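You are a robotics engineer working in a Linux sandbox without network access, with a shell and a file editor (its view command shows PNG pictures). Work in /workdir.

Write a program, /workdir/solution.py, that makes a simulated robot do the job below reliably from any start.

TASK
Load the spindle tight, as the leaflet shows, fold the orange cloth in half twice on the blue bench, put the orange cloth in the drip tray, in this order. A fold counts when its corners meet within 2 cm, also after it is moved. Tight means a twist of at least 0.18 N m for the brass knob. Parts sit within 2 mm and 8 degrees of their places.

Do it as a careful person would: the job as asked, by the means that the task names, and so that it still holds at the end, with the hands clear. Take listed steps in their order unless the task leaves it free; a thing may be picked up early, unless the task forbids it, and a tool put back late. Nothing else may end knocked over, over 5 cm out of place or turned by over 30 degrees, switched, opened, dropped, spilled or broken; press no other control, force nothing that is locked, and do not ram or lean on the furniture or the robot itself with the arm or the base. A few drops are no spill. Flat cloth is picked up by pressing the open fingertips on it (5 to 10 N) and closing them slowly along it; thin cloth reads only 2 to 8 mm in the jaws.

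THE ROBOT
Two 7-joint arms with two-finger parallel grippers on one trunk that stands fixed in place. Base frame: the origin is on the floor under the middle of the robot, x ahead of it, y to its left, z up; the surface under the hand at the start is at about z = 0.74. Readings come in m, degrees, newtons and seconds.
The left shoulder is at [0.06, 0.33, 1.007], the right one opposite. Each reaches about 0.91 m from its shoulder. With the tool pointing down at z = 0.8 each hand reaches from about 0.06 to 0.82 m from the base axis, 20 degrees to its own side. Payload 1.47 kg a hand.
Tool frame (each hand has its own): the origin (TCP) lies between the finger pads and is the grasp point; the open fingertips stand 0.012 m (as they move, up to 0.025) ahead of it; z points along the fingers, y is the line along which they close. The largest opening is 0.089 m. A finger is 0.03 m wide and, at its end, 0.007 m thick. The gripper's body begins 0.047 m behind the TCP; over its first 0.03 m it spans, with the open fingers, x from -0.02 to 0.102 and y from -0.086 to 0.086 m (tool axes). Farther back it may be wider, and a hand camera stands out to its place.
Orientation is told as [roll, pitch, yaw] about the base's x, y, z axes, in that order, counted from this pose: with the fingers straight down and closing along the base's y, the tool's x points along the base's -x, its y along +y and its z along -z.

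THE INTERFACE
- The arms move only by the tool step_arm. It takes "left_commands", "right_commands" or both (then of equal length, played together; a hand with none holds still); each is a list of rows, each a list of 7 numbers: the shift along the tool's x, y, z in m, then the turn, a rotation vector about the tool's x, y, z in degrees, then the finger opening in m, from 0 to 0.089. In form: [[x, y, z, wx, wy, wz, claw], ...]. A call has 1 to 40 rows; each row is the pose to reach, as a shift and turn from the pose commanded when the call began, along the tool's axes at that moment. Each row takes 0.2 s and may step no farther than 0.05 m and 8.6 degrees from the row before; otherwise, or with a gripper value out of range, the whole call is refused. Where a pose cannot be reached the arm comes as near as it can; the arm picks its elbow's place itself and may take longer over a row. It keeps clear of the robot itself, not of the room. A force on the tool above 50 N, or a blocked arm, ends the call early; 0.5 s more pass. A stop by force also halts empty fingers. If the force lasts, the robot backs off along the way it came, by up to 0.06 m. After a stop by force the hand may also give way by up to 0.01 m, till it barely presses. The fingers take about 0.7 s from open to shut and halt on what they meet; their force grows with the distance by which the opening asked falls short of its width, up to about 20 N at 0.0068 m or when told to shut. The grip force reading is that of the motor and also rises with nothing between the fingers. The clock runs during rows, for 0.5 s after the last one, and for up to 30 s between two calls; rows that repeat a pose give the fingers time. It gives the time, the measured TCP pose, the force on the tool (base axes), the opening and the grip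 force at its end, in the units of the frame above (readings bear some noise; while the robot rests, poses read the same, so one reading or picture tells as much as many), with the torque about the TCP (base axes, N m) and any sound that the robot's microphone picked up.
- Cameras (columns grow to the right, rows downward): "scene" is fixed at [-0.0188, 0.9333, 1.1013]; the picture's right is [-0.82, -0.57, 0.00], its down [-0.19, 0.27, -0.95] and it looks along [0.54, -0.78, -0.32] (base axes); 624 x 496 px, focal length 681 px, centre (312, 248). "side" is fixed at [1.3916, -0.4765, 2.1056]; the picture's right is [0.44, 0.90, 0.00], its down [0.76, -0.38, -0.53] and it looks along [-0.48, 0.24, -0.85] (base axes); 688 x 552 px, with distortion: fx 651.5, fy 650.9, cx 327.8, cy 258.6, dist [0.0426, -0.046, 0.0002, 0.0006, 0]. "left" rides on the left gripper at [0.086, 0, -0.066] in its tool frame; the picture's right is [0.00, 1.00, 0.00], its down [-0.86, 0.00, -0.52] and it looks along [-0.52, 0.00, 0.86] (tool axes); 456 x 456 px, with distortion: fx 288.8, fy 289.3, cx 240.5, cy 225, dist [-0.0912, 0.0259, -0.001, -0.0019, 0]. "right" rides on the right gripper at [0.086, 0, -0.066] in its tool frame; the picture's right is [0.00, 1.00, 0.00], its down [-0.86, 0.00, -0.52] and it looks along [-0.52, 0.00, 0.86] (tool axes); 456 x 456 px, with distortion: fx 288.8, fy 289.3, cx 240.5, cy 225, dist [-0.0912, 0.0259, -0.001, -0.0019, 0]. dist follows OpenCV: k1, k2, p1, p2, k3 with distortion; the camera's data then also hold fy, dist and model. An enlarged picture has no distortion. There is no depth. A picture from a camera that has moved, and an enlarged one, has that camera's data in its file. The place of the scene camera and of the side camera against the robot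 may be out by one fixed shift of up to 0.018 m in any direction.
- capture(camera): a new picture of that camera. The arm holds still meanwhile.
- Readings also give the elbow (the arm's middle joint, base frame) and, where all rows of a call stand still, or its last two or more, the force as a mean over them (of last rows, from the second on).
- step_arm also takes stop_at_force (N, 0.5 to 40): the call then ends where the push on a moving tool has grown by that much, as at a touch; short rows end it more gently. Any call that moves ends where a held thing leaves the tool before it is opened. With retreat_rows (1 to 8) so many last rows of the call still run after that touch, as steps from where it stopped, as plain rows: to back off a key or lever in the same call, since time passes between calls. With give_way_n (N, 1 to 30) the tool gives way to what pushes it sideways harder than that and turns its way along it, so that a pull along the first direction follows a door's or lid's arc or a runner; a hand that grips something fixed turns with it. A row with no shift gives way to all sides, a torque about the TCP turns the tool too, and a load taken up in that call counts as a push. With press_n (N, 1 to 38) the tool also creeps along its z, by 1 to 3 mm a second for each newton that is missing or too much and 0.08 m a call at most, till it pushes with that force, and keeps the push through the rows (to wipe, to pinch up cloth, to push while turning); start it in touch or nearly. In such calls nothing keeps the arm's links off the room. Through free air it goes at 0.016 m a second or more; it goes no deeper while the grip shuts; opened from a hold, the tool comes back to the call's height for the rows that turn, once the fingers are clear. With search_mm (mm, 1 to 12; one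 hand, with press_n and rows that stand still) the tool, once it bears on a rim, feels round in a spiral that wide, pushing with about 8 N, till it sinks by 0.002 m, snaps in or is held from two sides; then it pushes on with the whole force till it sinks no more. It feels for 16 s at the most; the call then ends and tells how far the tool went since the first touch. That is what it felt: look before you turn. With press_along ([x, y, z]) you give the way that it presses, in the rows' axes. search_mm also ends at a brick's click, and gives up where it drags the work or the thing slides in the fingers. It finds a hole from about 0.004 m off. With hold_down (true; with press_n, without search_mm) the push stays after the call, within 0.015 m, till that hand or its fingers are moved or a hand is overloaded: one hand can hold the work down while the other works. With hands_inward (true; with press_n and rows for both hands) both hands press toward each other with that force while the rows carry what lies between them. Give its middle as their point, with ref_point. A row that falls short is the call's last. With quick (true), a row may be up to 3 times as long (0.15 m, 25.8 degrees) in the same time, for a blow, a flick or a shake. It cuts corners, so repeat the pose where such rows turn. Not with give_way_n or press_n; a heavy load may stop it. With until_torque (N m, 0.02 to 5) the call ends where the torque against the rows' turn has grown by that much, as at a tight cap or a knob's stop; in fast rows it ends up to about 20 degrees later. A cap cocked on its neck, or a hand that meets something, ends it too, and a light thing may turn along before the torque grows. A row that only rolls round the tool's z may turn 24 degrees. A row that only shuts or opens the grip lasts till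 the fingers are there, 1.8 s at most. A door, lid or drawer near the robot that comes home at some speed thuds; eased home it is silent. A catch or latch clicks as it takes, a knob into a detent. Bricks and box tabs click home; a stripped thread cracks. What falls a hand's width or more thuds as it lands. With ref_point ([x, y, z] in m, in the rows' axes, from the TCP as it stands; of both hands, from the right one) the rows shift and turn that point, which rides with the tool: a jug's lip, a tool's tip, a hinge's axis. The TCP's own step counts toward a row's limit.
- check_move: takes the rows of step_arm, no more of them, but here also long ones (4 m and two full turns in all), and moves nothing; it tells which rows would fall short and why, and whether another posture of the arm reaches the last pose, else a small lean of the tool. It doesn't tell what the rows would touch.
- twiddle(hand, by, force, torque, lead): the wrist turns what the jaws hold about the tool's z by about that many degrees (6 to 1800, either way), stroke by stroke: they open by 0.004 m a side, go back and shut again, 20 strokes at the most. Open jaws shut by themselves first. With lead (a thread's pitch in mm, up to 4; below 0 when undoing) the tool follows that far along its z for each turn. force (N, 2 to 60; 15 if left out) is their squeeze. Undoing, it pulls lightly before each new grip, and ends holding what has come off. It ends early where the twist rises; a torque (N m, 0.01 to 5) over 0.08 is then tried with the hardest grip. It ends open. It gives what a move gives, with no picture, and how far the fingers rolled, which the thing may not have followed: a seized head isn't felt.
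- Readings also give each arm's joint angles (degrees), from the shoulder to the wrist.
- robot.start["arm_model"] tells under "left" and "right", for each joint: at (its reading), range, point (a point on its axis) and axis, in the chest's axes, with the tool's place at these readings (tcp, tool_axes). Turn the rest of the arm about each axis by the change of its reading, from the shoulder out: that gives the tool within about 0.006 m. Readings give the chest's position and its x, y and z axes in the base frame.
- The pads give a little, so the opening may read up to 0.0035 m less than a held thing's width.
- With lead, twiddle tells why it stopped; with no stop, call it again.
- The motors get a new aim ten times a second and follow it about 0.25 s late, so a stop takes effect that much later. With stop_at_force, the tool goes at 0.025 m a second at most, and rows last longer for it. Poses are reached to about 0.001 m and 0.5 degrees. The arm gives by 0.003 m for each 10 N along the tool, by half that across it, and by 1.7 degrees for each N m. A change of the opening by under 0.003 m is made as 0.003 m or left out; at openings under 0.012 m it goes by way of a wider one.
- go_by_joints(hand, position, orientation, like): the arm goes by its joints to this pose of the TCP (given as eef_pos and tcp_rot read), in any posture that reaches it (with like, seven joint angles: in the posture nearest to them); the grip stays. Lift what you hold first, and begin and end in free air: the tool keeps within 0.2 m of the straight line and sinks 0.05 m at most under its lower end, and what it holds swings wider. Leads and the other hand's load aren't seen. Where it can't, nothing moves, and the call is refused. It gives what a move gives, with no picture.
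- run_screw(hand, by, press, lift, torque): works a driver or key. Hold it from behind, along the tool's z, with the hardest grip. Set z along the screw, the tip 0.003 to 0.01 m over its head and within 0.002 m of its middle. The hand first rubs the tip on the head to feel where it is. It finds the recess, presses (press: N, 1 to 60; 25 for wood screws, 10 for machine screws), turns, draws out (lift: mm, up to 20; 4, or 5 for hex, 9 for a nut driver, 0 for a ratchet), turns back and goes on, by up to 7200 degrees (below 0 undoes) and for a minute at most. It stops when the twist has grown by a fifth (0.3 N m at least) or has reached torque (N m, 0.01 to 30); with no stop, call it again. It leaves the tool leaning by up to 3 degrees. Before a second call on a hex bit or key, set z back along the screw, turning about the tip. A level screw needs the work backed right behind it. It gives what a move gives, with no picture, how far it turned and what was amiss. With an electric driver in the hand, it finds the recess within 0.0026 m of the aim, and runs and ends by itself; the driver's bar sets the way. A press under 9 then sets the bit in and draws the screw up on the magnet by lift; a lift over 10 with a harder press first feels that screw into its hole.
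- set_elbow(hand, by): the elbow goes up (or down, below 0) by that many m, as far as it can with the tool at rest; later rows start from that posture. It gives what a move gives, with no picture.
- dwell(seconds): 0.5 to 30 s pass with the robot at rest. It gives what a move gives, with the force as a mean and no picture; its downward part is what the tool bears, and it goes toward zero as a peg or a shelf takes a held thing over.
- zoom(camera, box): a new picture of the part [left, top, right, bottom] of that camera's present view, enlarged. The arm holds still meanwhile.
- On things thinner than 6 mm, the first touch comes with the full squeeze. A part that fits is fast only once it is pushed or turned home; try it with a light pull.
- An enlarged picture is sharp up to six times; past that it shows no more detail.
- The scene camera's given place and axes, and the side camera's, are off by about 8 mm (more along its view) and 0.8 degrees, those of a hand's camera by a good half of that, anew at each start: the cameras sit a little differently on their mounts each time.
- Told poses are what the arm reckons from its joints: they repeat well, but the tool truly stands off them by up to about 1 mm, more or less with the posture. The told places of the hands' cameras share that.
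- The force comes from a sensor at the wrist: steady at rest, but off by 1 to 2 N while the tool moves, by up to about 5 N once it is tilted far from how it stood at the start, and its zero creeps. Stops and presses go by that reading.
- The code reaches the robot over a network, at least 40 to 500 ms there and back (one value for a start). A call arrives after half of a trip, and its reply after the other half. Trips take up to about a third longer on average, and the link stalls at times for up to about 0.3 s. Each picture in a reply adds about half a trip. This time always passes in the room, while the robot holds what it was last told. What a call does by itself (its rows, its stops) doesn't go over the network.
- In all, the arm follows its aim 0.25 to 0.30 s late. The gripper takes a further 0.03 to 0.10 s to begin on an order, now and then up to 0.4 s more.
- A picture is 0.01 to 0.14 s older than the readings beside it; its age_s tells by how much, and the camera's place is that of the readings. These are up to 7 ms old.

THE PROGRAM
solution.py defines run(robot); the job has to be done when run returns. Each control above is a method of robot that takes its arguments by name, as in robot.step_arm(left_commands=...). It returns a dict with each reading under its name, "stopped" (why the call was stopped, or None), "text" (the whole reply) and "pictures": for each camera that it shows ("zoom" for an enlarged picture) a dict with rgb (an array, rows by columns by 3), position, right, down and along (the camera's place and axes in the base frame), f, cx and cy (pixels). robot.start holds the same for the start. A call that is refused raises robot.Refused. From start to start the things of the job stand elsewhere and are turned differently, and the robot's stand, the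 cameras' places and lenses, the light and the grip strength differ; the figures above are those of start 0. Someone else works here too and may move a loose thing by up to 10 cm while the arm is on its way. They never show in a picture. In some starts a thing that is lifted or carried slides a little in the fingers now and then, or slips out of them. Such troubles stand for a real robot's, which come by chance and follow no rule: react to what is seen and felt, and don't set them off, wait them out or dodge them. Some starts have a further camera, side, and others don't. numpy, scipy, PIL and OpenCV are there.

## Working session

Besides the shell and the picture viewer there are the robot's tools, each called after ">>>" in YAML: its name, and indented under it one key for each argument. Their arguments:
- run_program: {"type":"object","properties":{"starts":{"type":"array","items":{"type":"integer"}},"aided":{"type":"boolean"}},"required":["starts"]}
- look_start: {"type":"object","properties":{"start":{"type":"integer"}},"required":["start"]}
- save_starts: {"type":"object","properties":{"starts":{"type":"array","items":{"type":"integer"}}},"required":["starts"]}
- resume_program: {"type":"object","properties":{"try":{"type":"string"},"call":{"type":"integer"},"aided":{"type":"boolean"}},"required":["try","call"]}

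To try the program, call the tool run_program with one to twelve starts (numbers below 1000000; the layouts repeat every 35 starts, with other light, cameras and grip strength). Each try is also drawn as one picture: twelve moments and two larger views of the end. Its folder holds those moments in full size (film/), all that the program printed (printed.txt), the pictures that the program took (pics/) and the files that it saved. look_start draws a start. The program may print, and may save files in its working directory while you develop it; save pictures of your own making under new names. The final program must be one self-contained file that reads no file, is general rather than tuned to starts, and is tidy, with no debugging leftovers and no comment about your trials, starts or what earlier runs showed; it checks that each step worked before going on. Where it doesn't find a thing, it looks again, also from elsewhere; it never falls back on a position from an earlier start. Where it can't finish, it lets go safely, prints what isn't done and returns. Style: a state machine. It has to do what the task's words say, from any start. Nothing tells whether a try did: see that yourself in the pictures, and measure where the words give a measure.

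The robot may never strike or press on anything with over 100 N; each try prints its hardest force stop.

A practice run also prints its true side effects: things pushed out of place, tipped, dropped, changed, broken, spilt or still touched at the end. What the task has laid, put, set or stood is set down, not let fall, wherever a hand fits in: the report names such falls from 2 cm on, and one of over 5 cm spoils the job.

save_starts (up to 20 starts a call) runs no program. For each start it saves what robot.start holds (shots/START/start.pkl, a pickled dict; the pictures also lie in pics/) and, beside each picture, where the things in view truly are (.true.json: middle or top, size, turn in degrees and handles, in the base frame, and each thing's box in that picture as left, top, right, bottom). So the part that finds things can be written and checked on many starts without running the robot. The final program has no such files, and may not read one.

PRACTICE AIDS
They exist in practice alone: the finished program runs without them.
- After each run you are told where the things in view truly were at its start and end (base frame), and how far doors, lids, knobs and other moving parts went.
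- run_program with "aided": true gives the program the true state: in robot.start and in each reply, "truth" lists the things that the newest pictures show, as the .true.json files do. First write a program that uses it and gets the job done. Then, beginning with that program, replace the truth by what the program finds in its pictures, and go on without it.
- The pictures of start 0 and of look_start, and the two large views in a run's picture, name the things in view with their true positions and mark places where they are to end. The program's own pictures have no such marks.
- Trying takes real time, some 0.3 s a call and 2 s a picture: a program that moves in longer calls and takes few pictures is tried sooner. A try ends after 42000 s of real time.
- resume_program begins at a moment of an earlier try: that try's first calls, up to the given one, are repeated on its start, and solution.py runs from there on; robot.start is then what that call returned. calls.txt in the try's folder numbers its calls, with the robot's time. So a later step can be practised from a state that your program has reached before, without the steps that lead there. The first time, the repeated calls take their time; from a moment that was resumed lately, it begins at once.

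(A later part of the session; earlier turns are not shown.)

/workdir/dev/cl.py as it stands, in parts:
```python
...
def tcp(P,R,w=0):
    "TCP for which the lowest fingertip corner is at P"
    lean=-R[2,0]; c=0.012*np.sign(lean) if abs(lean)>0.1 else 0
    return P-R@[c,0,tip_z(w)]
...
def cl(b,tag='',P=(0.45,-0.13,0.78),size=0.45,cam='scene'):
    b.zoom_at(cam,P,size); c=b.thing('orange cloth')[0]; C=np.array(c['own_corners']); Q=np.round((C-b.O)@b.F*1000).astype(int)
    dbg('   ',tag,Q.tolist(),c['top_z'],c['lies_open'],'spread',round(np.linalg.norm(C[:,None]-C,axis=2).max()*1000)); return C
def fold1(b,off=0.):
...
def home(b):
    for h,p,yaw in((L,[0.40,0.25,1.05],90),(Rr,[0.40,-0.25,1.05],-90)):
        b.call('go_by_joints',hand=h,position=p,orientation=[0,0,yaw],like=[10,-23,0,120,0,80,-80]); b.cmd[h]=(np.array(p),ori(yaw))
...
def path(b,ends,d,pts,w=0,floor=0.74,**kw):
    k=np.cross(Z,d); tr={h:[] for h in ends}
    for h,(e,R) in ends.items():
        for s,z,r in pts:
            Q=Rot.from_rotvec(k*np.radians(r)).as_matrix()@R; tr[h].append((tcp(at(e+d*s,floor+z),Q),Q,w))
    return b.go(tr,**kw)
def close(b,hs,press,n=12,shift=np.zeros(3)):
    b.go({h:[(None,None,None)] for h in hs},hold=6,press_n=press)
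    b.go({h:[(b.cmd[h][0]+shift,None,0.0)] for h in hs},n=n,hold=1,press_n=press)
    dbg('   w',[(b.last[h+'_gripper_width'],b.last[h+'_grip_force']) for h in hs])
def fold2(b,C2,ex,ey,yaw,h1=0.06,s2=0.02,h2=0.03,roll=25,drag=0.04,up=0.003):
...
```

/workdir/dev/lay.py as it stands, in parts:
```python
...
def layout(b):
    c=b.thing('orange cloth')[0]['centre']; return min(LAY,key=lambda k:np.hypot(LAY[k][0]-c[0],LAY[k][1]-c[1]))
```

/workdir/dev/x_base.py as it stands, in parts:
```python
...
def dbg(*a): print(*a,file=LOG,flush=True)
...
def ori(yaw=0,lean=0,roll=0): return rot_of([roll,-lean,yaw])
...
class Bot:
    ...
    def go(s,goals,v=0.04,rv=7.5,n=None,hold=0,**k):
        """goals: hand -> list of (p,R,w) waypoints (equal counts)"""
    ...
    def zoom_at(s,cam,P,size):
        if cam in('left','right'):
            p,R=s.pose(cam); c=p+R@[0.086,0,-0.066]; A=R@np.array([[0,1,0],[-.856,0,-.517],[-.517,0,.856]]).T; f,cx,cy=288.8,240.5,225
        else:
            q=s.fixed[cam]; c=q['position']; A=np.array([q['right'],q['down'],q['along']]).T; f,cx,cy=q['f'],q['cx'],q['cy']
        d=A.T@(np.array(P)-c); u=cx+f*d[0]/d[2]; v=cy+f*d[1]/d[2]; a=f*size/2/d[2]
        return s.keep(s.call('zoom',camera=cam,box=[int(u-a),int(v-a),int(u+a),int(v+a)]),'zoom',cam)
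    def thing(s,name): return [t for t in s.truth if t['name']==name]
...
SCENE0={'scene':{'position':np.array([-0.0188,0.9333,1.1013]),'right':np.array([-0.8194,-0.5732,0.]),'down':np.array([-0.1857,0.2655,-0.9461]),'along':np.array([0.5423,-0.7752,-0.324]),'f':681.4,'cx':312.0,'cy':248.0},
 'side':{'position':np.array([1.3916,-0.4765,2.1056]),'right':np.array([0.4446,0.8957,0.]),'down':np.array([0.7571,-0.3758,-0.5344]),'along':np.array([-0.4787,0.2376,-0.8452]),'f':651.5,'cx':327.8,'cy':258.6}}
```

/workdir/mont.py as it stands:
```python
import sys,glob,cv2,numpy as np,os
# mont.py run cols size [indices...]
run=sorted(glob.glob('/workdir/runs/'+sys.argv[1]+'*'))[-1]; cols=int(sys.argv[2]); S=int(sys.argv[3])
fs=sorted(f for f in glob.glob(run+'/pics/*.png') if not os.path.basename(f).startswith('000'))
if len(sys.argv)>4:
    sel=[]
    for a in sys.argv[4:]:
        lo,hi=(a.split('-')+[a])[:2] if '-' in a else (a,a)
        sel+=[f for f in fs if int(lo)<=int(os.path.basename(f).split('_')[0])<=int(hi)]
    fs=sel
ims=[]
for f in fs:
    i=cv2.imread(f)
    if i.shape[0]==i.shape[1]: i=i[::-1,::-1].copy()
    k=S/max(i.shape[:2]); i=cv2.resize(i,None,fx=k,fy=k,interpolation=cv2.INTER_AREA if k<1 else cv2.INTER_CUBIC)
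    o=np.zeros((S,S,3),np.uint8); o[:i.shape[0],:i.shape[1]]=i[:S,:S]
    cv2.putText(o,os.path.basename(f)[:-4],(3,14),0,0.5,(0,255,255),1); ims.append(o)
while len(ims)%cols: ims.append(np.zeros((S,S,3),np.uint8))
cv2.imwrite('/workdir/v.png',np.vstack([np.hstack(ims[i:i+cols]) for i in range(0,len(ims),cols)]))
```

>>> run_program:
  starts: [0,1,3,4,6,8,9,17]
  aided: true

```text
start 0: the program ran to its end; ended at 64 s after 25 calls; force stops 0; side effects: none; picture: runs/022_start0/film.png
truly, at the start (base frame, m): dipping spindle middle [0.558, 0.13, 0.795], turned -176.0 degrees; white spacer middle [0.641, 0.12, 0.747], turned -160.0 degrees; large stator middle [0.415, 0.253, 0.75], turned 59.0 degrees; white spacer middle [0.626, 0.206, 0.747], turned 55.0 degrees; medium stator middle [0.47, 0.134, 0.748], turned 82.0 degrees; white spacer middle [0.566, 0.404, 0.747], turned -103.0 degrees; small stator middle [0.426, 0.331, 0.747], turned -12.0 degrees; brass knob middle [0.355, 0.401, 0.751], turned -77.0 degrees; orange cloth middle [0.455, -0.135, 0.741], its own corners [[0.314, 0.017, 0.741], [0.299, -0.271, 0.741], [0.596, -0.287, 0.741], [0.608, -0.003, 0.741]], 100% lying open; blue bench top [0.6, -0.1, 0.74], turned -90.0 degrees; drip tray top [0.495, -0.453, 0.744], turned -82.0 degrees; leaflet middle [0.816, 0.261, 0.873], turned -89.0 degrees; drip tray middle [0.495, -0.453, 0.75], turned -82.0 degrees
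truly, at the end (base frame, m): dipping spindle middle [0.558, 0.13, 0.795], turned -176.0 degrees; white spacer middle [0.641, 0.12, 0.747], turned -160.0 degrees; large stator middle [0.415, 0.253, 0.75], turned 59.0 degrees; white spacer middle [0.626, 0.206, 0.747], turned 55.0 degrees; medium stator middle [0.47, 0.134, 0.748], turned 82.0 degrees; white spacer middle [0.566, 0.404, 0.747], turned -103.0 degrees; small stator middle [0.426, 0.331, 0.747], turned -12.0 degrees; brass knob middle [0.355, 0.401, 0.751], turned -77.0 degrees; orange cloth middle [0.468, -0.139, 0.745], its own corners [[0.54, -0.077, 0.745], [0.538, -0.077, 0.743], [0.535, -0.1, 0.741], [0.539, -0.081, 0.761]], 26% lying open; blue bench top [0.6, -0.1, 0.74], turned -90.0 degrees; drip tray top [0.495, -0.453, 0.744], turned -82.0 degrees; drip tray middle [0.495, -0.453, 0.75], turned -82.0 degrees

start 1: the program ran to its end; ended at 70 s after 25 calls; force stops 0; side effects: none; picture: runs/022_start1/film.png
truly, at the start (base frame, m): dipping spindle middle [0.522, 0.353, 0.795], turned 2.0 degrees; white spacer middle [0.336, 0.17, 0.747], turned -94.0 degrees; large stator middle [0.546, 0.117, 0.75], turned 91.0 degrees; white spacer middle [0.568, 0.232, 0.747], turned -135.0 degrees; medium stator middle [0.338, 0.302, 0.748], turned 107.0 degrees; white spacer middle [0.568, 0.186, 0.747], turned 140.0 degrees; small stator middle [0.482, 0.198, 0.747], turned -11.0 degrees; brass knob middle [0.38, 0.07, 0.751], turned -130.0 degrees; orange cloth middle [0.428, -0.146, 0.741], its own corners [[0.296, 0.014, 0.741], [0.265, -0.273, 0.741], [0.561, -0.305, 0.741], [0.588, -0.023, 0.741]], 100% lying open; blue bench top [0.55, -0.1, 0.74],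 turned -90.0 degrees; drip tray top [0.444, -0.431, 0.744], turned -88.0 degrees; drip tray middle [0.444, -0.431, 0.75], turned -88.0 degrees
truly, at the end (base frame, m): dipping spindle middle [0.522, 0.353, 0.795], turned 2.0 degrees; white spacer middle [0.336, 0.17, 0.747], turned -94.0 degrees; large stator middle [0.546, 0.117, 0.75], turned 91.0 degrees; white spacer middle [0.568, 0.232, 0.747], turned -135.0 degrees; medium stator middle [0.338, 0.302, 0.748], turned 107.0 degrees; white spacer middle [0.568, 0.186, 0.747], turned 140.0 degrees; small stator middle [0.482, 0.198, 0.747], turned -11.0 degrees; brass knob middle [0.38, 0.07, 0.751], turned -130.0 degrees; orange cloth middle [0.456, -0.15, 0.744], its own corners [[0.531, -0.082, 0.744], [0.528, -0.083, 0.743], [0.527, -0.095, 0.741], [0.531, -0.084, 0.746]], 27% lying open; blue bench top [0.55, -0.1, 0.74], turned -90.0 degrees; drip tray top [0.444, -0.431, 0.744], turned -88.0 degrees; drip tray middle [0.444, -0.431, 0.75], turned -88.0 degrees

start 3: the program ran to its end; ended at 78 s after 26 calls; force stops 0; side effects: none; picture: runs/022_start3/film.png
truly, at the start (base frame, m): dipping spindle middle [0.623, 0.326, 0.795], turned 17.0 degrees; white spacer middle [0.523, 0.258, 0.747], turned 48.0 degrees; large stator middle [0.515, 0.104, 0.75], turned -142.0 degrees; white spacer middle [0.349, 0.195, 0.747], turned 46.0 degrees; medium stator middle [0.409, 0.251, 0.748], turned 1.0 degrees; white spacer middle [0.414, 0.085, 0.747], turned 76.0 degrees; small stator middle [0.57, 0.214, 0.747], turned 6.0 degrees; brass knob middle [0.467, 0.399, 0.751], turned 154.0 degrees; orange cloth middle [0.488, -0.132, 0.741], its own corners [[0.328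, 0.0, 0.741], [0.351, -0.287, 0.741], [0.648, -0.264, 0.741], [0.622, 0.018, 0.741]], 100% lying open; blue bench top [0.6, -0.1, 0.74], turned -90.0 degrees; drip tray top [0.526, -0.445, 0.744], turned -99.0 degrees; leaflet middle [0.791, 0.192, 0.873], turned -90.0 degrees; drip tray middle [0.526, -0.445, 0.75], turned -99.0 degrees
truly, at the end (base frame, m): dipping spindle middle [0.623, 0.326, 0.795], turned 17.0 degrees; white spacer middle [0.523, 0.258, 0.747], turned 48.0 degrees; large stator middle [0.515, 0.104, 0.75], turned -142.0 degrees; white spacer middle [0.349, 0.195, 0.747], turned 46.0 degrees; medium stator middle [0.409, 0.251, 0.748], turned 1.0 degrees; white spacer middle [0.414, 0.085, 0.747], turned 76.0 degrees; small stator middle [0.57, 0.214, 0.747], turned 6.0 degrees; brass knob middle [0.467, 0.399, 0.751], turned 154.0 degrees; orange cloth middle [0.473, -0.133, 0.744], its own corners [[0.535, -0.052, 0.742], [0.531, -0.053, 0.741], [0.536, -0.065, 0.741], [0.536, -0.06, 0.745]], 26% lying open; blue bench top [0.6, -0.1, 0.74], turned -90.0 degrees; drip tray top [0.526, -0.445, 0.744], turned -99.0 degrees; drip tray middle [0.526, -0.445, 0.75], turned -99.0 degrees

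start 4: the program ran to its end; ended at 84 s after 24 calls; force stops 0; side effects: none; picture: runs/022_start4/film.png
truly, at the start (base frame, m): dipping spindle middle [0.346, 0.17, 0.795], turned 110.0 degrees; white spacer middle [0.237, 0.098, 0.747], turned -141.0 degrees; large stator middle [0.476, 0.113, 0.75], turned -16.0 degrees; white spacer middle [0.404, 0.028, 0.747], turned -97.0 degrees; medium stator middle [0.463, 0.275, 0.748], turned -55.0 degrees; white spacer middle [0.546, 0.055, 0.747], turned -29.0 degrees; small stator middle [0.283, 0.263, 0.747], turned -148.0 degrees; brass knob middle [0.47, 0.214, 0.751], turned 57.0 degrees; orange cloth middle [0.379, -0.179, 0.741], its own corners [[0.224, -0.042, 0.741], [0.237, -0.33, 0.741], [0.535, -0.317, 0.741], [0.518, -0.033, 0.741]], 100% lying open; blue bench top [0.55, -0.15, 0.74], turned -90.0 degrees; drip tray top [0.429, -0.536, 0.744], turned -71.0 degrees; leaflet middle [0.738, 0.141, 0.873], turned -87.0 degrees; drip tray middle [0.429, -0.536, 0.75], turned -71.0 degrees
truly, at the end (base frame, m): dipping spindle middle [0.346, 0.17, 0.795], turned 110.0 degrees; white spacer middle [0.237, 0.098, 0.747], turned -141.0 degrees; large stator middle [0.476, 0.113, 0.75], turned -16.0 degrees; white spacer middle [0.404, 0.028, 0.747], turned -97.0 degrees; medium stator middle [0.463, 0.275, 0.748], turned -55.0 degrees; white spacer middle [0.546, 0.055, 0.747], turned -29.0 degrees; small stator middle [0.283, 0.263, 0.747], turned -148.0 degrees; brass knob middle [0.47, 0.214, 0.751], turned 57.0 degrees; orange cloth middle [0.412, -0.182, 0.745], its own corners [[0.466, -0.1, 0.743], [0.478, -0.106, 0.742], [0.494, -0.129, 0.741], [0.464, -0.101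, 0.744]], 28% lying open; blue bench top [0.55, -0.15, 0.74], turned -90.0 degrees; drip tray top [0.429, -0.536, 0.744], turned -71.0 degrees; drip tray middle [0.429, -0.536, 0.75], turned -71.0 degrees

start 6: the program ran to its end; ended at 65 s after 25 calls; force stops 0; side effects: none; picture: runs/022_start6/film.png
truly, at the start (base frame, m): dipping spindle middle [0.567, 0.241, 0.795], turned -108.0 degrees; white spacer middle [0.503, 0.314, 0.747], turned -100.0 degrees; large stator middle [0.381, 0.223, 0.75], turned 113.0 degrees; white spacer middle [0.552, 0.124, 0.747], turned 135.0 degrees; medium stator middle [0.253, 0.236, 0.748], turned 24.0 degrees; white spacer middle [0.386, 0.381, 0.747], turned 119.0 degrees; small stator middle [0.315, 0.12, 0.747], turned -103.0 degrees; brass knob middle [0.239, 0.103, 0.751], turned -131.0 degrees; orange cloth middle [0.42, -0.07, 0.741], its own corners [[0.285, 0.087, 0.741], [0.259, -0.2, 0.741], [0.555, -0.228, 0.741], [0.578, 0.056, 0.741]], 100% lying open; blue bench top [0.55, -0.05, 0.74], turned -90.0 degrees; drip tray top [0.507, -0.365, 0.744], turned -86.0 degrees; drip tray middle [0.507, -0.365, 0.75], turned -86.0 degrees; leaflet middle [0.754, 0.255, 0.873], turned -97.0 degrees
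truly, at the end (base frame, m): dipping spindle middle [0.567, 0.241, 0.795], turned -108.0 degrees; white spacer middle [0.503, 0.314, 0.747], turned -100.0 degrees; large stator middle [0.381, 0.223, 0.75], turned 113.0 degrees; white spacer middle [0.552, 0.124, 0.747], turned 135.0 degrees; medium stator middle [0.253, 0.236, 0.748], turned 24.0 degrees; white spacer middle [0.386, 0.381, 0.747], turned 119.0 degrees; small stator middle [0.315, 0.12, 0.747], turned -103.0 degrees; brass knob middle [0.239, 0.103, 0.751], turned -131.0 degrees; orange cloth middle [0.443, -0.079, 0.752], its own corners [[0.52, -0.01, 0.743], [0.515, -0.021, 0.741], [0.494, -0.025, 0.741], [0.523, -0.031, 0.744]], 25% lying open; blue bench top [0.55, -0.05, 0.74], turned -90.0 degrees; drip tray top [0.507, -0.365, 0.744], turned -86.0 degrees; drip tray middle [0.507, -0.365, 0.75], turned -86.0 degrees

start 8: the program ran to its end; ended at 56 s after 24 calls; force stops 0; side effects: none; picture: runs/022_start8/film.png
truly, at the start (base frame, m): dipping spindle middle [0.332, 0.375, 0.795], turned 40.0 degrees; white spacer middle [0.312, 0.056, 0.747], turned 179.0 degrees; large stator middle [0.479, 0.334, 0.75], turned 15.0 degrees; white spacer middle [0.423, 0.069, 0.747], turned -41.0 degrees; medium stator middle [0.641, 0.197, 0.748], turned -47.0 degrees; white spacer middle [0.544, 0.111, 0.747], turned -31.0 degrees; small stator middle [0.48, 0.135, 0.747], turned 135.0 degrees; brass knob middle [0.33, 0.218, 0.751], turned 125.0 degrees; orange cloth middle [0.509, -0.127, 0.741], its own corners [[0.345, 0.0, 0.741], [0.377, -0.287, 0.741], [0.673, -0.254, 0.741], [0.638, 0.028, 0.741]], 100% lying open; blue bench top [0.6, -0.1, 0.74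], turned -90.0 degrees; drip tray top [0.459, -0.42, 0.744], turned -95.0 degrees; leaflet middle [0.814, 0.193, 0.873], turned -94.0 degrees
truly, at the end (base frame, m): dipping spindle middle [0.332, 0.375, 0.795], turned 40.0 degrees; white spacer middle [0.312, 0.056, 0.747], turned 179.0 degrees; large stator middle [0.479, 0.334, 0.75], turned 15.0 degrees; white spacer middle [0.423, 0.069, 0.747], turned -41.0 degrees; medium stator middle [0.641, 0.197, 0.748], turned -47.0 degrees; white spacer middle [0.544, 0.111, 0.747], turned -31.0 degrees; small stator middle [0.48, 0.135, 0.747], turned 135.0 degrees; brass knob middle [0.33, 0.218, 0.751], turned 125.0 degrees; orange cloth middle [0.462, -0.14, 0.749], its own corners [[0.519, -0.054, 0.743], [0.517, -0.057, 0.741], [0.483, -0.061, 0.741], [0.526, -0.072, 0.743]], 25% lying open; blue bench top [0.6, -0.1, 0.74], turned -90.0 degrees; drip tray top [0.459, -0.42, 0.744], turned -95.0 degrees; drip tray middle [0.459, -0.42, 0.75], turned -95.0 degrees

start 9: the program ran to its end; ended at 60 s after 25 calls; force stops 0; side effects: none; picture: runs/022_start9/film.png
truly, at the start (base frame, m): dipping spindle middle [0.57, 0.218, 0.795], turned 51.0 degrees; white spacer middle [0.45, 0.308, 0.747], turned -107.0 degrees; large stator middle [0.606, 0.063, 0.75], turned 178.0 degrees; white spacer middle [0.272, 0.135, 0.747], turned 5.0 degrees; medium stator middle [0.525, 0.111, 0.748], turned -61.0 degrees; white spacer middle [0.394, 0.151, 0.747], turned -33.0 degrees; small stator middle [0.293, 0.409, 0.747], turned -172.0 degrees; brass knob middle [0.436, 0.223, 0.751], turned -91.0 degrees; orange cloth middle [0.445, -0.127, 0.741], its own corners [[0.322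, 0.04, 0.741], [0.275, -0.245, 0.741], [0.568, -0.294, 0.741], [0.612, -0.014, 0.741]], 100% lying open; blue bench top [0.55, -0.1, 0.74], turned -90.0 degrees; drip tray top [0.415, -0.487, 0.744], turned -55.0 degrees; leaflet middle [0.756, 0.149, 0.873], turned -93.0 degrees; drip tray middle [0.415, -0.487, 0.75], turned -55.0 degrees
truly, at the end (base frame, m): dipping spindle middle [0.57, 0.218, 0.795], turned 51.0 degrees; white spacer middle [0.45, 0.308, 0.747], turned -107.0 degrees; large stator middle [0.606, 0.063, 0.75], turned 178.0 degrees; white spacer middle [0.272, 0.135, 0.747], turned 5.0 degrees; medium stator middle [0.525, 0.111, 0.748], turned -61.0 degrees; white spacer middle [0.394, 0.151, 0.747], turned -33.0 degrees; small stator middle [0.293, 0.409, 0.747], turned -172.0 degrees; brass knob middle [0.436, 0.223, 0.751], turned -91.0 degrees; orange cloth middle [0.458, -0.136, 0.747], its own corners [[0.525, -0.121, 0.741], [0.52, -0.125, 0.741], [0.528, -0.14, 0.741], [0.532, -0.084, 0.741]], 24% lying open; blue bench top [0.55, -0.1, 0.74], turned -90.0 degrees; drip tray top [0.415, -0.487, 0.744], turned -55.0 degrees; drip tray middle [0.415, -0.487, 0.75], turned -55.0 degrees

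start 17: the program ran to its end; ended at 60 s after 25 calls; force stops 0; side effects: none; picture: runs/022_start17/film.png
truly, at the start (base frame, m): dipping spindle middle [0.519, 0.294, 0.795], turned -88.0 degrees; white spacer middle [0.462, 0.075, 0.747], turned -61.0 degrees; large stator middle [0.433, 0.187, 0.75], turned 111.0 degrees; white spacer middle [0.454, 0.119, 0.747], turned -148.0 degrees; medium stator middle [0.579, 0.168, 0.748], turned 136.0 degrees; white spacer middle [0.569, 0.079, 0.747], turned 19.0 degrees; small stator middle [0.368, 0.433, 0.747], turned -110.0 degrees; brass knob middle [0.64, 0.361, 0.751], turned 78.0 degrees; orange cloth middle [0.551, -0.1, 0.741], its own corners [[0.393, 0.034, 0.741], [0.412, -0.254, 0.741], [0.709, -0.235, 0.741], [0.688, 0.048, 0.741]], 100% lying open; blue bench top [0.65, -0.1, 0.74], turned -90.0 degrees; drip tray top [0.479, -0.386, 0.744], turned -85.0 degrees; drip tray middle [0.479, -0.386, 0.75], turned -85.0 degrees
truly, at the end (base frame, m): dipping spindle middle [0.519, 0.294, 0.795], turned -88.0 degrees; white spacer middle [0.462, 0.075, 0.747], turned -61.0 degrees; large stator middle [0.433, 0.187, 0.75], turned 111.0 degrees; white spacer middle [0.454, 0.119, 0.747], turned -148.0 degrees; medium stator middle [0.579, 0.168, 0.748], turned 136.0 degrees; white spacer middle [0.569, 0.079, 0.747], turned 19.0 degrees; small stator middle [0.368, 0.433, 0.747], turned -110.0 degrees; brass knob middle [0.64, 0.361, 0.751], turned 78.0 degrees; orange cloth middle [0.498, -0.094, 0.756], its own corners [[0.577, -0.032, 0.746], [0.568, -0.049, 0.741], [0.557, -0.102, 0.741], [0.56, -0.049, 0.751]], 22% lying open; blue bench top [0.65, -0.1, 0.74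], turned -90.0 degrees; drip tray top [0.479, -0.386, 0.744], turned -85.0 degrees; drip tray middle [0.479, -0.386, 0.75], turned -85.0 degrees; leaflet middle [0.841, 0.126, 0.873], turned -83.0 degrees
```

```bash
cd /workdir; ./rep 022 1,2 300 2
```

```text
# 0 {lean:18,p:6,off:0.005,ins:0.001}
strip [[-1,149,1],[1,-149,1],[3,-148,3],[-1,143,3]] 298
w [(0.0043,17.5),(0.0055,16.1)]
grip [[2,132,1],[-2,-136,1],[0,-135,2],[1,126,3]] 269
hang [[-4,97,19],[-4,89,19],[-8,86,22],[-3,101,30]] 18
done2 [[-1,62,5],[-3,62,3],[-4,39,1],[-2,58,21]] 28
# 1 {lean:27,p:6,off:0.005,ins:0.001}
strip [[-3,149,1],[3,-149,1],[4,-149,3],[-2,142,3]] 298
w [(0.0048,5.5),(0.006,6.0)]
grip [[-2,134,1],[4,-133,1],[5,-133,3],[-1,127,3]] 267
hang [[-2,86,17],[-3,79,17],[-5,76,21],[-2,103,29]] 28
done2 [[-4,75,4],[-7,73,3],[-6,61,1],[-3,73,6]] 14
# 3 {lean:27,p:4,off:0.005,ins:0.001}
! 6 stopped in row 11 (left hand): the held thing left the tool; the commanded pose is now the measured one
strip [[-1,148,1],[1,-148,1],[4,-149,3],[2,141,3]] 297
w [(0.0056,5.2),(0.0044,27.4)]
grip [[0,133,1],[1,-132,1],[3,-133,3],[2,126,2]] 266
hang [[-2,95,19],[-4,89,18],[-4,78,23],[0,100,31]] 23
done2 [[1,74,2],[-3,73,1],[1,61,1],[2,66,5]] 13
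# 4 {lean:27,p:6,W:0.05,off:0.005,ins:0.001}
strip [[-4,149,1],[4,-148,1],[6,-148,3],[-3,142,3]] 298
w [(0.004,15.0),(0.0032,28.1)]
grip [[-11,130,1],[14,-123,1],[20,-112,2],[-9,123,3]] 254
hang [[-14,87,25],[-3,72,28],[7,71,37],[-14,100,35]] 36
OFF 24 left 0.12 25 [71.7,79.7,10.7,19.0,-34.2,101.1,-107.4] ['left hand out of reach,approached as far as the
# 6 {lean:18,p:6,off:0.007,ins:0.004}
strip [[6,149,1],[-5,-149,1],[-23,-158,1],[6,133,3]] 308
w [(0.0036,8.2),(0.0044,8.5)]
grip [[5,132,1],[-2,-134,1],[-19,-143,2],[5,116,3]] 276
hang [[-2,90,19],[-6,69,20],[-32,75,12],[3,96,42]] 51
done2 [[-4,75,3],[-8,64,1],[-28,58,1],[1,55,4]] 30
# 8 {lean:27,p:6,off:0.007,ins:0.004}
strip [[8,147,1],[-7,-148,1],[-31,-159,1],[6,132,3]] 308
w [(0.0044,9.2),(0.0044,28.6)]
grip [[11,129,1],[-5,-135,1],[-26,-146,2],[9,113,3]] 277
hang [[2,94,19],[0,87,19],[-33,91,12],[8,95,44]] 52
OFF 24 left 0.121 25 [65.3,77.5,14.1,23.6,-37.2,99.6,-107.2] ['left hand out of reach,approached as far as the
# 9 {lean:27,p:4,off:0.007,ins:0.004}
strip [[14,149,1],[-14,-149,1],[0,-147,1],[12,143,3]] 299
! 18 stopped in row 11 (left hand): the held thing left the tool; the commanded pose is now the measured one
w [(0.0084,0.0),(0.006,12.2)]
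grip [[14,132,1],[-5,-133,1],[-1,-132,2],[12,127,3]] 266
hang [[8,104,23],[3,89,22],[8,84,27],[4,105,30]] 22
done2 [[3,27,1],[-1,22,1],[9,9,1],[3,65,1]] 56
# 17 {lean:27,p:6,W:0.05,off:0.007,ins:0.004}
strip [[-1,149,1],[1,-149,1],[-34,-163,1],[-2,127,3]] 313
w [(0.0,22.8),(0.0036,28.0)]
grip [[23,119,1],[22,-121,1],[-10,-144,1],[17,99,3]] 266
hang [[33,93,30],[27,85,28],[-2,69,15],[6,95,52]] 46
done2 [[32,70,6],[23,53,1],[9,1,1],[15,54,11]] 73
```

View /workdir/v.png

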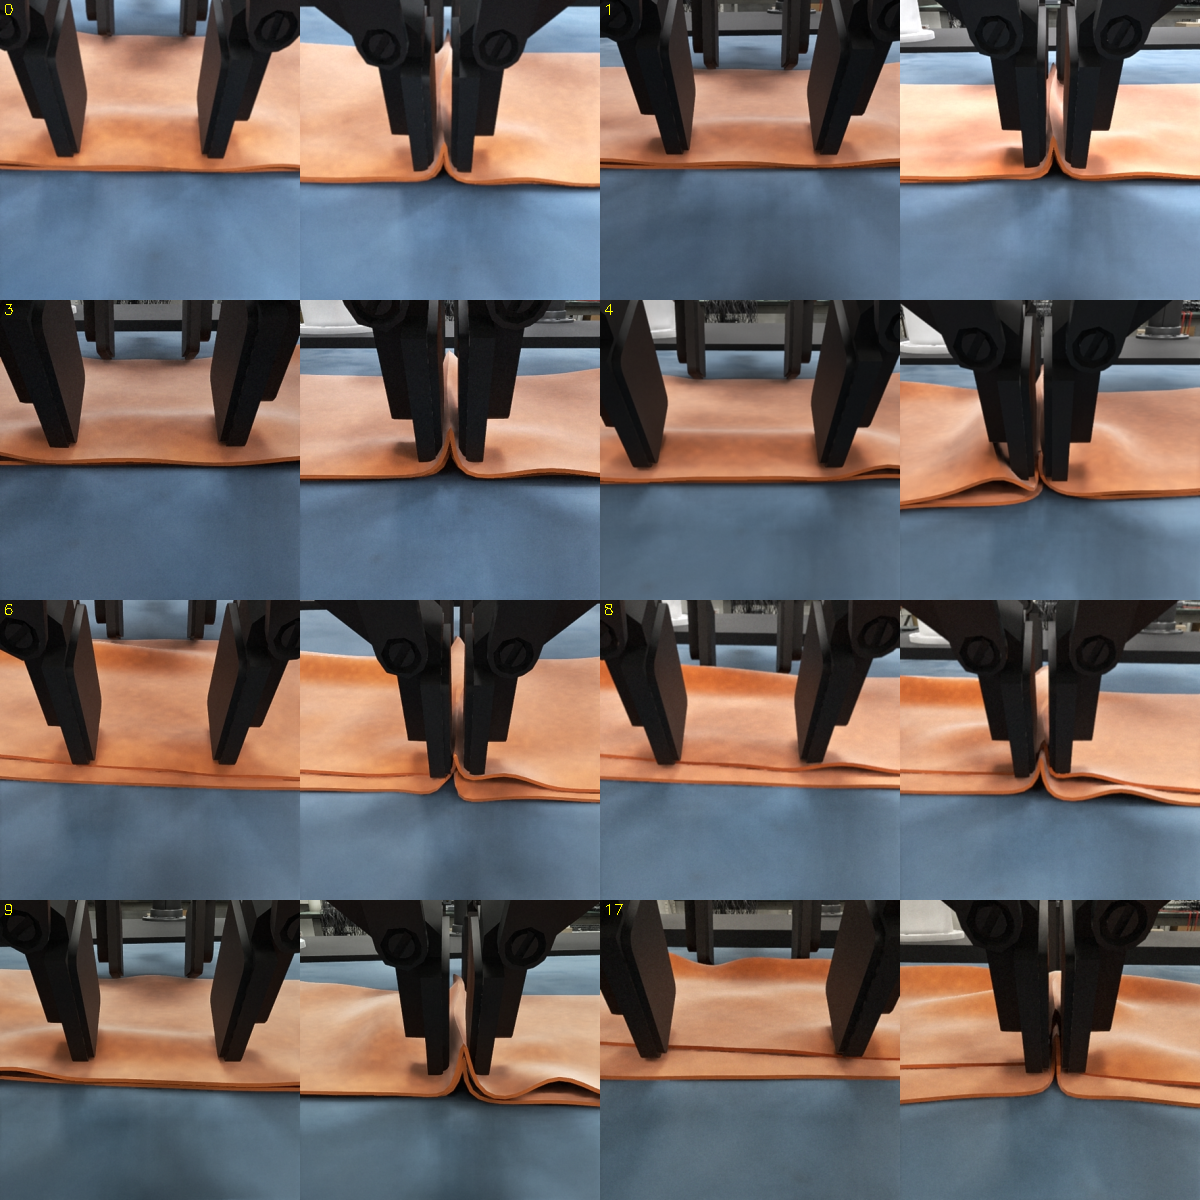

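```bash
cd /workdir; tail -9 runs/022_start0/calls.txt; cat > dev/e18.py <<'E'
def resumed(robot):
    robot.start=robot.dwell(seconds=0.5); b=Bot(robot); b.fixed=SCENE0; b.w={L:0.,Rr:0.}
    O={h:b.cmd[h][1] for h in b.w}; P={h:b.cmd[h][0]-tcp(np.zeros(3),O[h]) for h in O}
    ex=P[Rr]-P[L]; ex[2]=0; ex/=np.linalg.norm(ex); ey=np.cross(Z,ex)
    P={h:P[h]-ey*0.09 for h in P}; b.O=at(P[Rr],0.74); b.F=np.array([ex,ey,Z]).T
    return b,{h:(P[h],O[h]) for h in P},ex,ey,(P[L]+P[Rr])/2
def run(robot):
    b,en,ex,ey,m=resumed(robot); d=-ey
    for p in [(-0.09,0.16,0),(-0.06,0.13,0),(-0.03,0.095,12),(0,0.06,25),(0.03,0.06,25),(0.05,0.03,25)]:
        path(b,en,d,[p],v=0.012); cl(b,str(p),at(m+ex*0.03+ey*0.02,0.79),0.25)
    path(b,en,d,[p],w=0.022,hold=1); cl(b,'open',at(m+ex*0.03+ey*0.02,0.79),0.25)
    path(b,en,d,[(0.08,0.04,25),(0.09,0.15,0)],w=0.022,v=0.015); cl(b,'done2',at(m+ex*0.03+ey*0.02,0.79),0.25)
E
./mk cl e18
```

```text
17 45.8 s step_arm
18 51.2 s step_arm
19 51.3 s zoom
20 55.2 s step_arm
21 55.3 s zoom
22 59.9 s step_arm
23 61.2 s step_arm
24 64.0 s step_arm
25 64.1 s zoom
```

>>> resume_program:
  try: "022_start0"
  call: 20
  aided: true

```text
start 0: the program ran to its end; ended at 70 s after 17 calls; force stops 0; side effects: none; picture: runs/023_start0/film.png
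truly, at the start (base frame, m): dipping spindle middle [0.558, 0.13, 0.795], turned -176.0 degrees; white spacer middle [0.641, 0.12, 0.747], turned -160.0 degrees; large stator middle [0.415, 0.253, 0.75], turned 59.0 degrees; white spacer middle [0.626, 0.206, 0.747], turned 55.0 degrees; medium stator middle [0.47, 0.134, 0.748], turned 82.0 degrees; white spacer middle [0.566, 0.404, 0.747], turned -103.0 degrees; small stator middle [0.426, 0.331, 0.747], turned -12.0 degrees; brass knob middle [0.355, 0.401, 0.751], turned -77.0 degrees; orange cloth middle [0.455, -0.135, 0.741], its own corners [[0.314, 0.017, 0.741], [0.299, -0.271, 0.741], [0.596, -0.287, 0.741], [0.608, -0.003, 0.741]], 100% lying open; blue bench top [0.6, -0.1, 0.74], turned -90.0 degrees; drip tray top [0.495, -0.453, 0.744], turned -82.0 degrees; leaflet middle [0.816, 0.261, 0.873], turned -89.0 degrees; drip tray middle [0.495, -0.453, 0.75], turned -82.0 degrees
truly, at the end (base frame, m): dipping spindle middle [0.558, 0.13, 0.795], turned -176.0 degrees; white spacer middle [0.641, 0.12, 0.747], turned -160.0 degrees; large stator middle [0.415, 0.253, 0.75], turned 59.0 degrees; white spacer middle [0.626, 0.206, 0.747], turned 55.0 degrees; medium stator middle [0.47, 0.134, 0.748], turned 82.0 degrees; white spacer middle [0.566, 0.404, 0.747], turned -103.0 degrees; small stator middle [0.426, 0.331, 0.747], turned -12.0 degrees; brass knob middle [0.355, 0.401, 0.751], turned -77.0 degrees; orange cloth middle [0.467, -0.136, 0.745], its own corners [[0.539, -0.072, 0.741], [0.539, -0.078, 0.741], [0.54, -0.083, 0.741], [0.539, -0.07, 0.757]], 27% lying open; blue bench top [0.6, -0.1, 0.74], turned -90.0 degrees; drip tray top [0.495, -0.453, 0.744], turned -82.0 degrees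; drip tray middle [0.495, -0.453, 0.75], turned -82.0 degrees
```

```bash
cd /workdir; ./dbgs 1; python3 mont.py 023 4 420
```

```text
## 023_start0
    (-0.09, 0.16, 0) [[1, 93, 23], [0, 83, 23], [-2, 81, 26], [1, 99, 34]] 0.916 0.06 spread 20
    (-0.06, 0.13, 0) [[1, 68, 1], [0, 63, 1], [-2, 58, 1], [1, 85, 5]] 0.887 0.08 spread 28
    (-0.03, 0.095, 12) [[1, 68, 1], [0, 67, 1], [2, 63, 1], [2, 85, 1]] 0.851 0.15 spread 22
    (0, 0.06, 25) [[2, 72, 1], [1, 71, 3], [4, 66, 1], [1, 93, 2]] 0.815 0.18 spread 27
    (0.03, 0.06, 25) [[2, 57, 1], [1, 61, 4], [3, 55, 1], [3, 78, 3]] 0.815 0.22 spread 23
    (0.05, 0.03, 25) [[2, 65, 1], [2, 60, 1], [3, 55, 1], [1, 68, 18]] 0.786 0.24 spread 21
    open [[2, 66, 1], [2, 60, 1], [3, 55, 1], [1, 69, 17]] 0.778 0.26 spread 21
    done2 [[2, 66, 1], [2, 60, 1], [3, 55, 1], [1, 68, 17]] 0.763 0.27 spread 21
```

View /workdir/v.png

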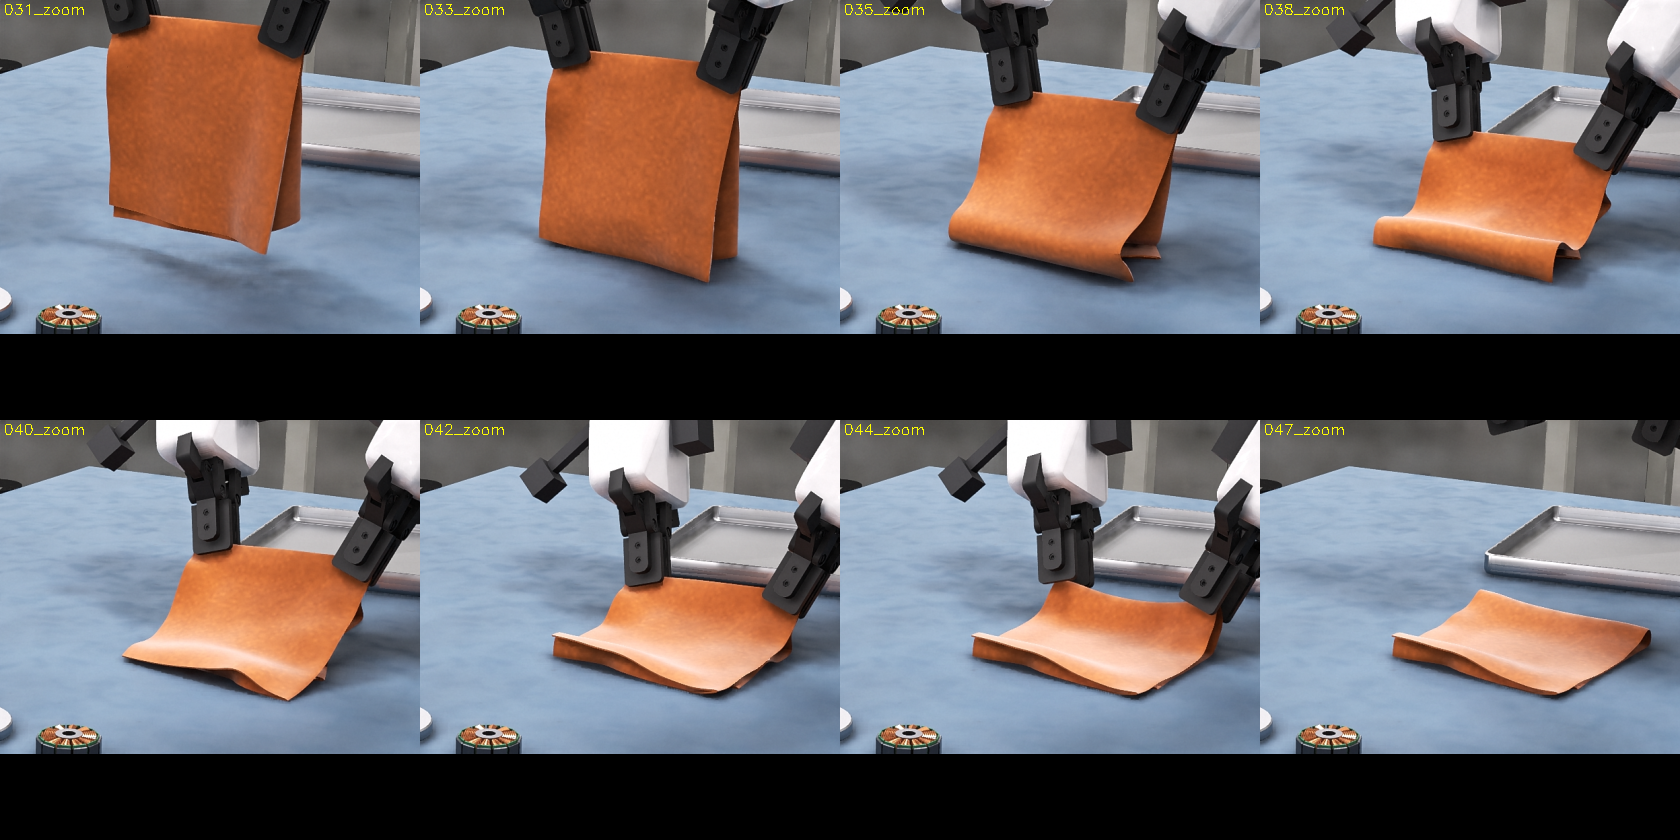

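```bash
cd /workdir; python3 - <<'E'
s=open('dev/cl.py').read()
s=s.replace("""    b.go({h:[(b.cmd[h][0]+shift,None,0.0)] for h in hs},n=n,hold=1,press_n=press)
""","""    if b.go({h:[(b.cmd[h][0]+shift,None,0.0)] for h in hs},n=n,hold=1,press_n=press)['stopped']: b.go({h:[(None,None,0.0)] for h in hs},hold=2)
""")
open('dev/cl.py','w').write(s)
E
cat > dev/e19.py <<'E'
STARTS=[0,1,3,4,6,8,9,17,19,25]
LAYS={'A':[(-0.08,0.135,0),(-0.026,0.12,0),(0.034,0.06,0),(0.06,0.025,0)],
      'B':[(-0.08,0.135,0),(-0.026,0.12,0),(0.02,0.07,0),(0.045,0.03,0)],
      'C':[(-0.08,0.13,0),(-0.02,0.11,0),(0.04,0.07,0),(0.06,0.025,0)],
      'D':[(-0.08,0.135,0),(-0.026,0.12,0),(0.034,0.06,0),(0.075,0.015,0)],
      'E':[(-0.08,0.135,0),(-0.026,0.12,0),(0.034,0.06,20),(0.06,0.025,20)]}
def rel(b,tag,P,size=0.25,cam='scene'):
    b.zoom_at(cam,P,size); C=np.array(b.thing('orange cloth')[0]['own_corners']); Q=np.round((C-C[0])@b.F*1000).astype(int)
    dbg('   ',tag,'x',Q[1:,0],'y',Q[1:,1],'z',np.round(C[:,2]*1000-740).astype(int),round(np.linalg.norm(C[:,None]-C,axis=2).max()*1000))
def run(robot):
    b=Bot(robot); b.fixed=robot.start['pictures']; k=STARTS.index(layout(b))
    V=[dict(lean=18,p=6,W=0.036,ins=0.002),dict(lean=25,p=5,W=0.04,ins=0.002),dict(lean=25,p=5,W=0.036,ins=-0.002),dict(lean=18,p=5,W=0.04,ins=-0.002),dict(lean=25,p=5,W=0.033,ins=0.005)][k%5]; dbg(V)
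    try:
        home(b); C2,M,ex,ey,yaw=fold1(b)
        W=V['W']; E=C2[:2].mean(0); A=C2.mean(0)-ex*0.141; A=A+ey*((E-A)@ey); O={L:ori(yaw,18),Rr:ori(yaw-180,V['lean'])}
        b.O=at(E,0.74); B=E-ex*V['ins']
        b.go({L:[(tcp(at(A+ey*0.13,0.9),O[L]),O[L],W)],Rr:[(tcp(at(E-ey*0.13,0.9),O[Rr]),O[Rr],W)]})
        b.go({L:[(tcp(at(A,z),O[L],W),O[L],W) for z in(0.87,0.752)],Rr:[(tcp(at(B,z),O[Rr],W),O[Rr],W) for z in (0.87,0.752)]})
        close(b,[L,Rr],V['p']); cl(b,'grip',at(B,0.75),0.09,cam=Rr)
        en={L:(A+ey*0.02,O[L]),Rr:(B+ey*0.02,O[Rr])}; d=-ey; m=(A+B)/2
        path(b,en,d,[(0.02,0.16,0)],v=0.02)
        names=list('ABCDE'); names=names[k%4+1:]+names[:k%4+1]
        for n in names:
            path(b,en,d,[(-0.02,0.16,0),(-0.10,0.16,0)],v=0.02,hold=3)
            if n==names[0]: rel(b,'hang',at(m+ey*0.1,0.8))
            path(b,en,d,LAYS[n],v=0.012); rel(b,n,at(m+ey*0.02,0.76))
        s,h,r=LAYS[n][-1]
        path(b,en,d,[(s,h,r)],w=0.022,hold=1); path(b,en,d,[(s+0.03,h+0.01,r),(s+0.04,0.15,0)],w=0.022,v=0.015); rel(b,'done2',at(m+ey*0.02,0.76))
    except SystemExit: pass
E
./mk cl lay e19
```

```text
(no output)
```

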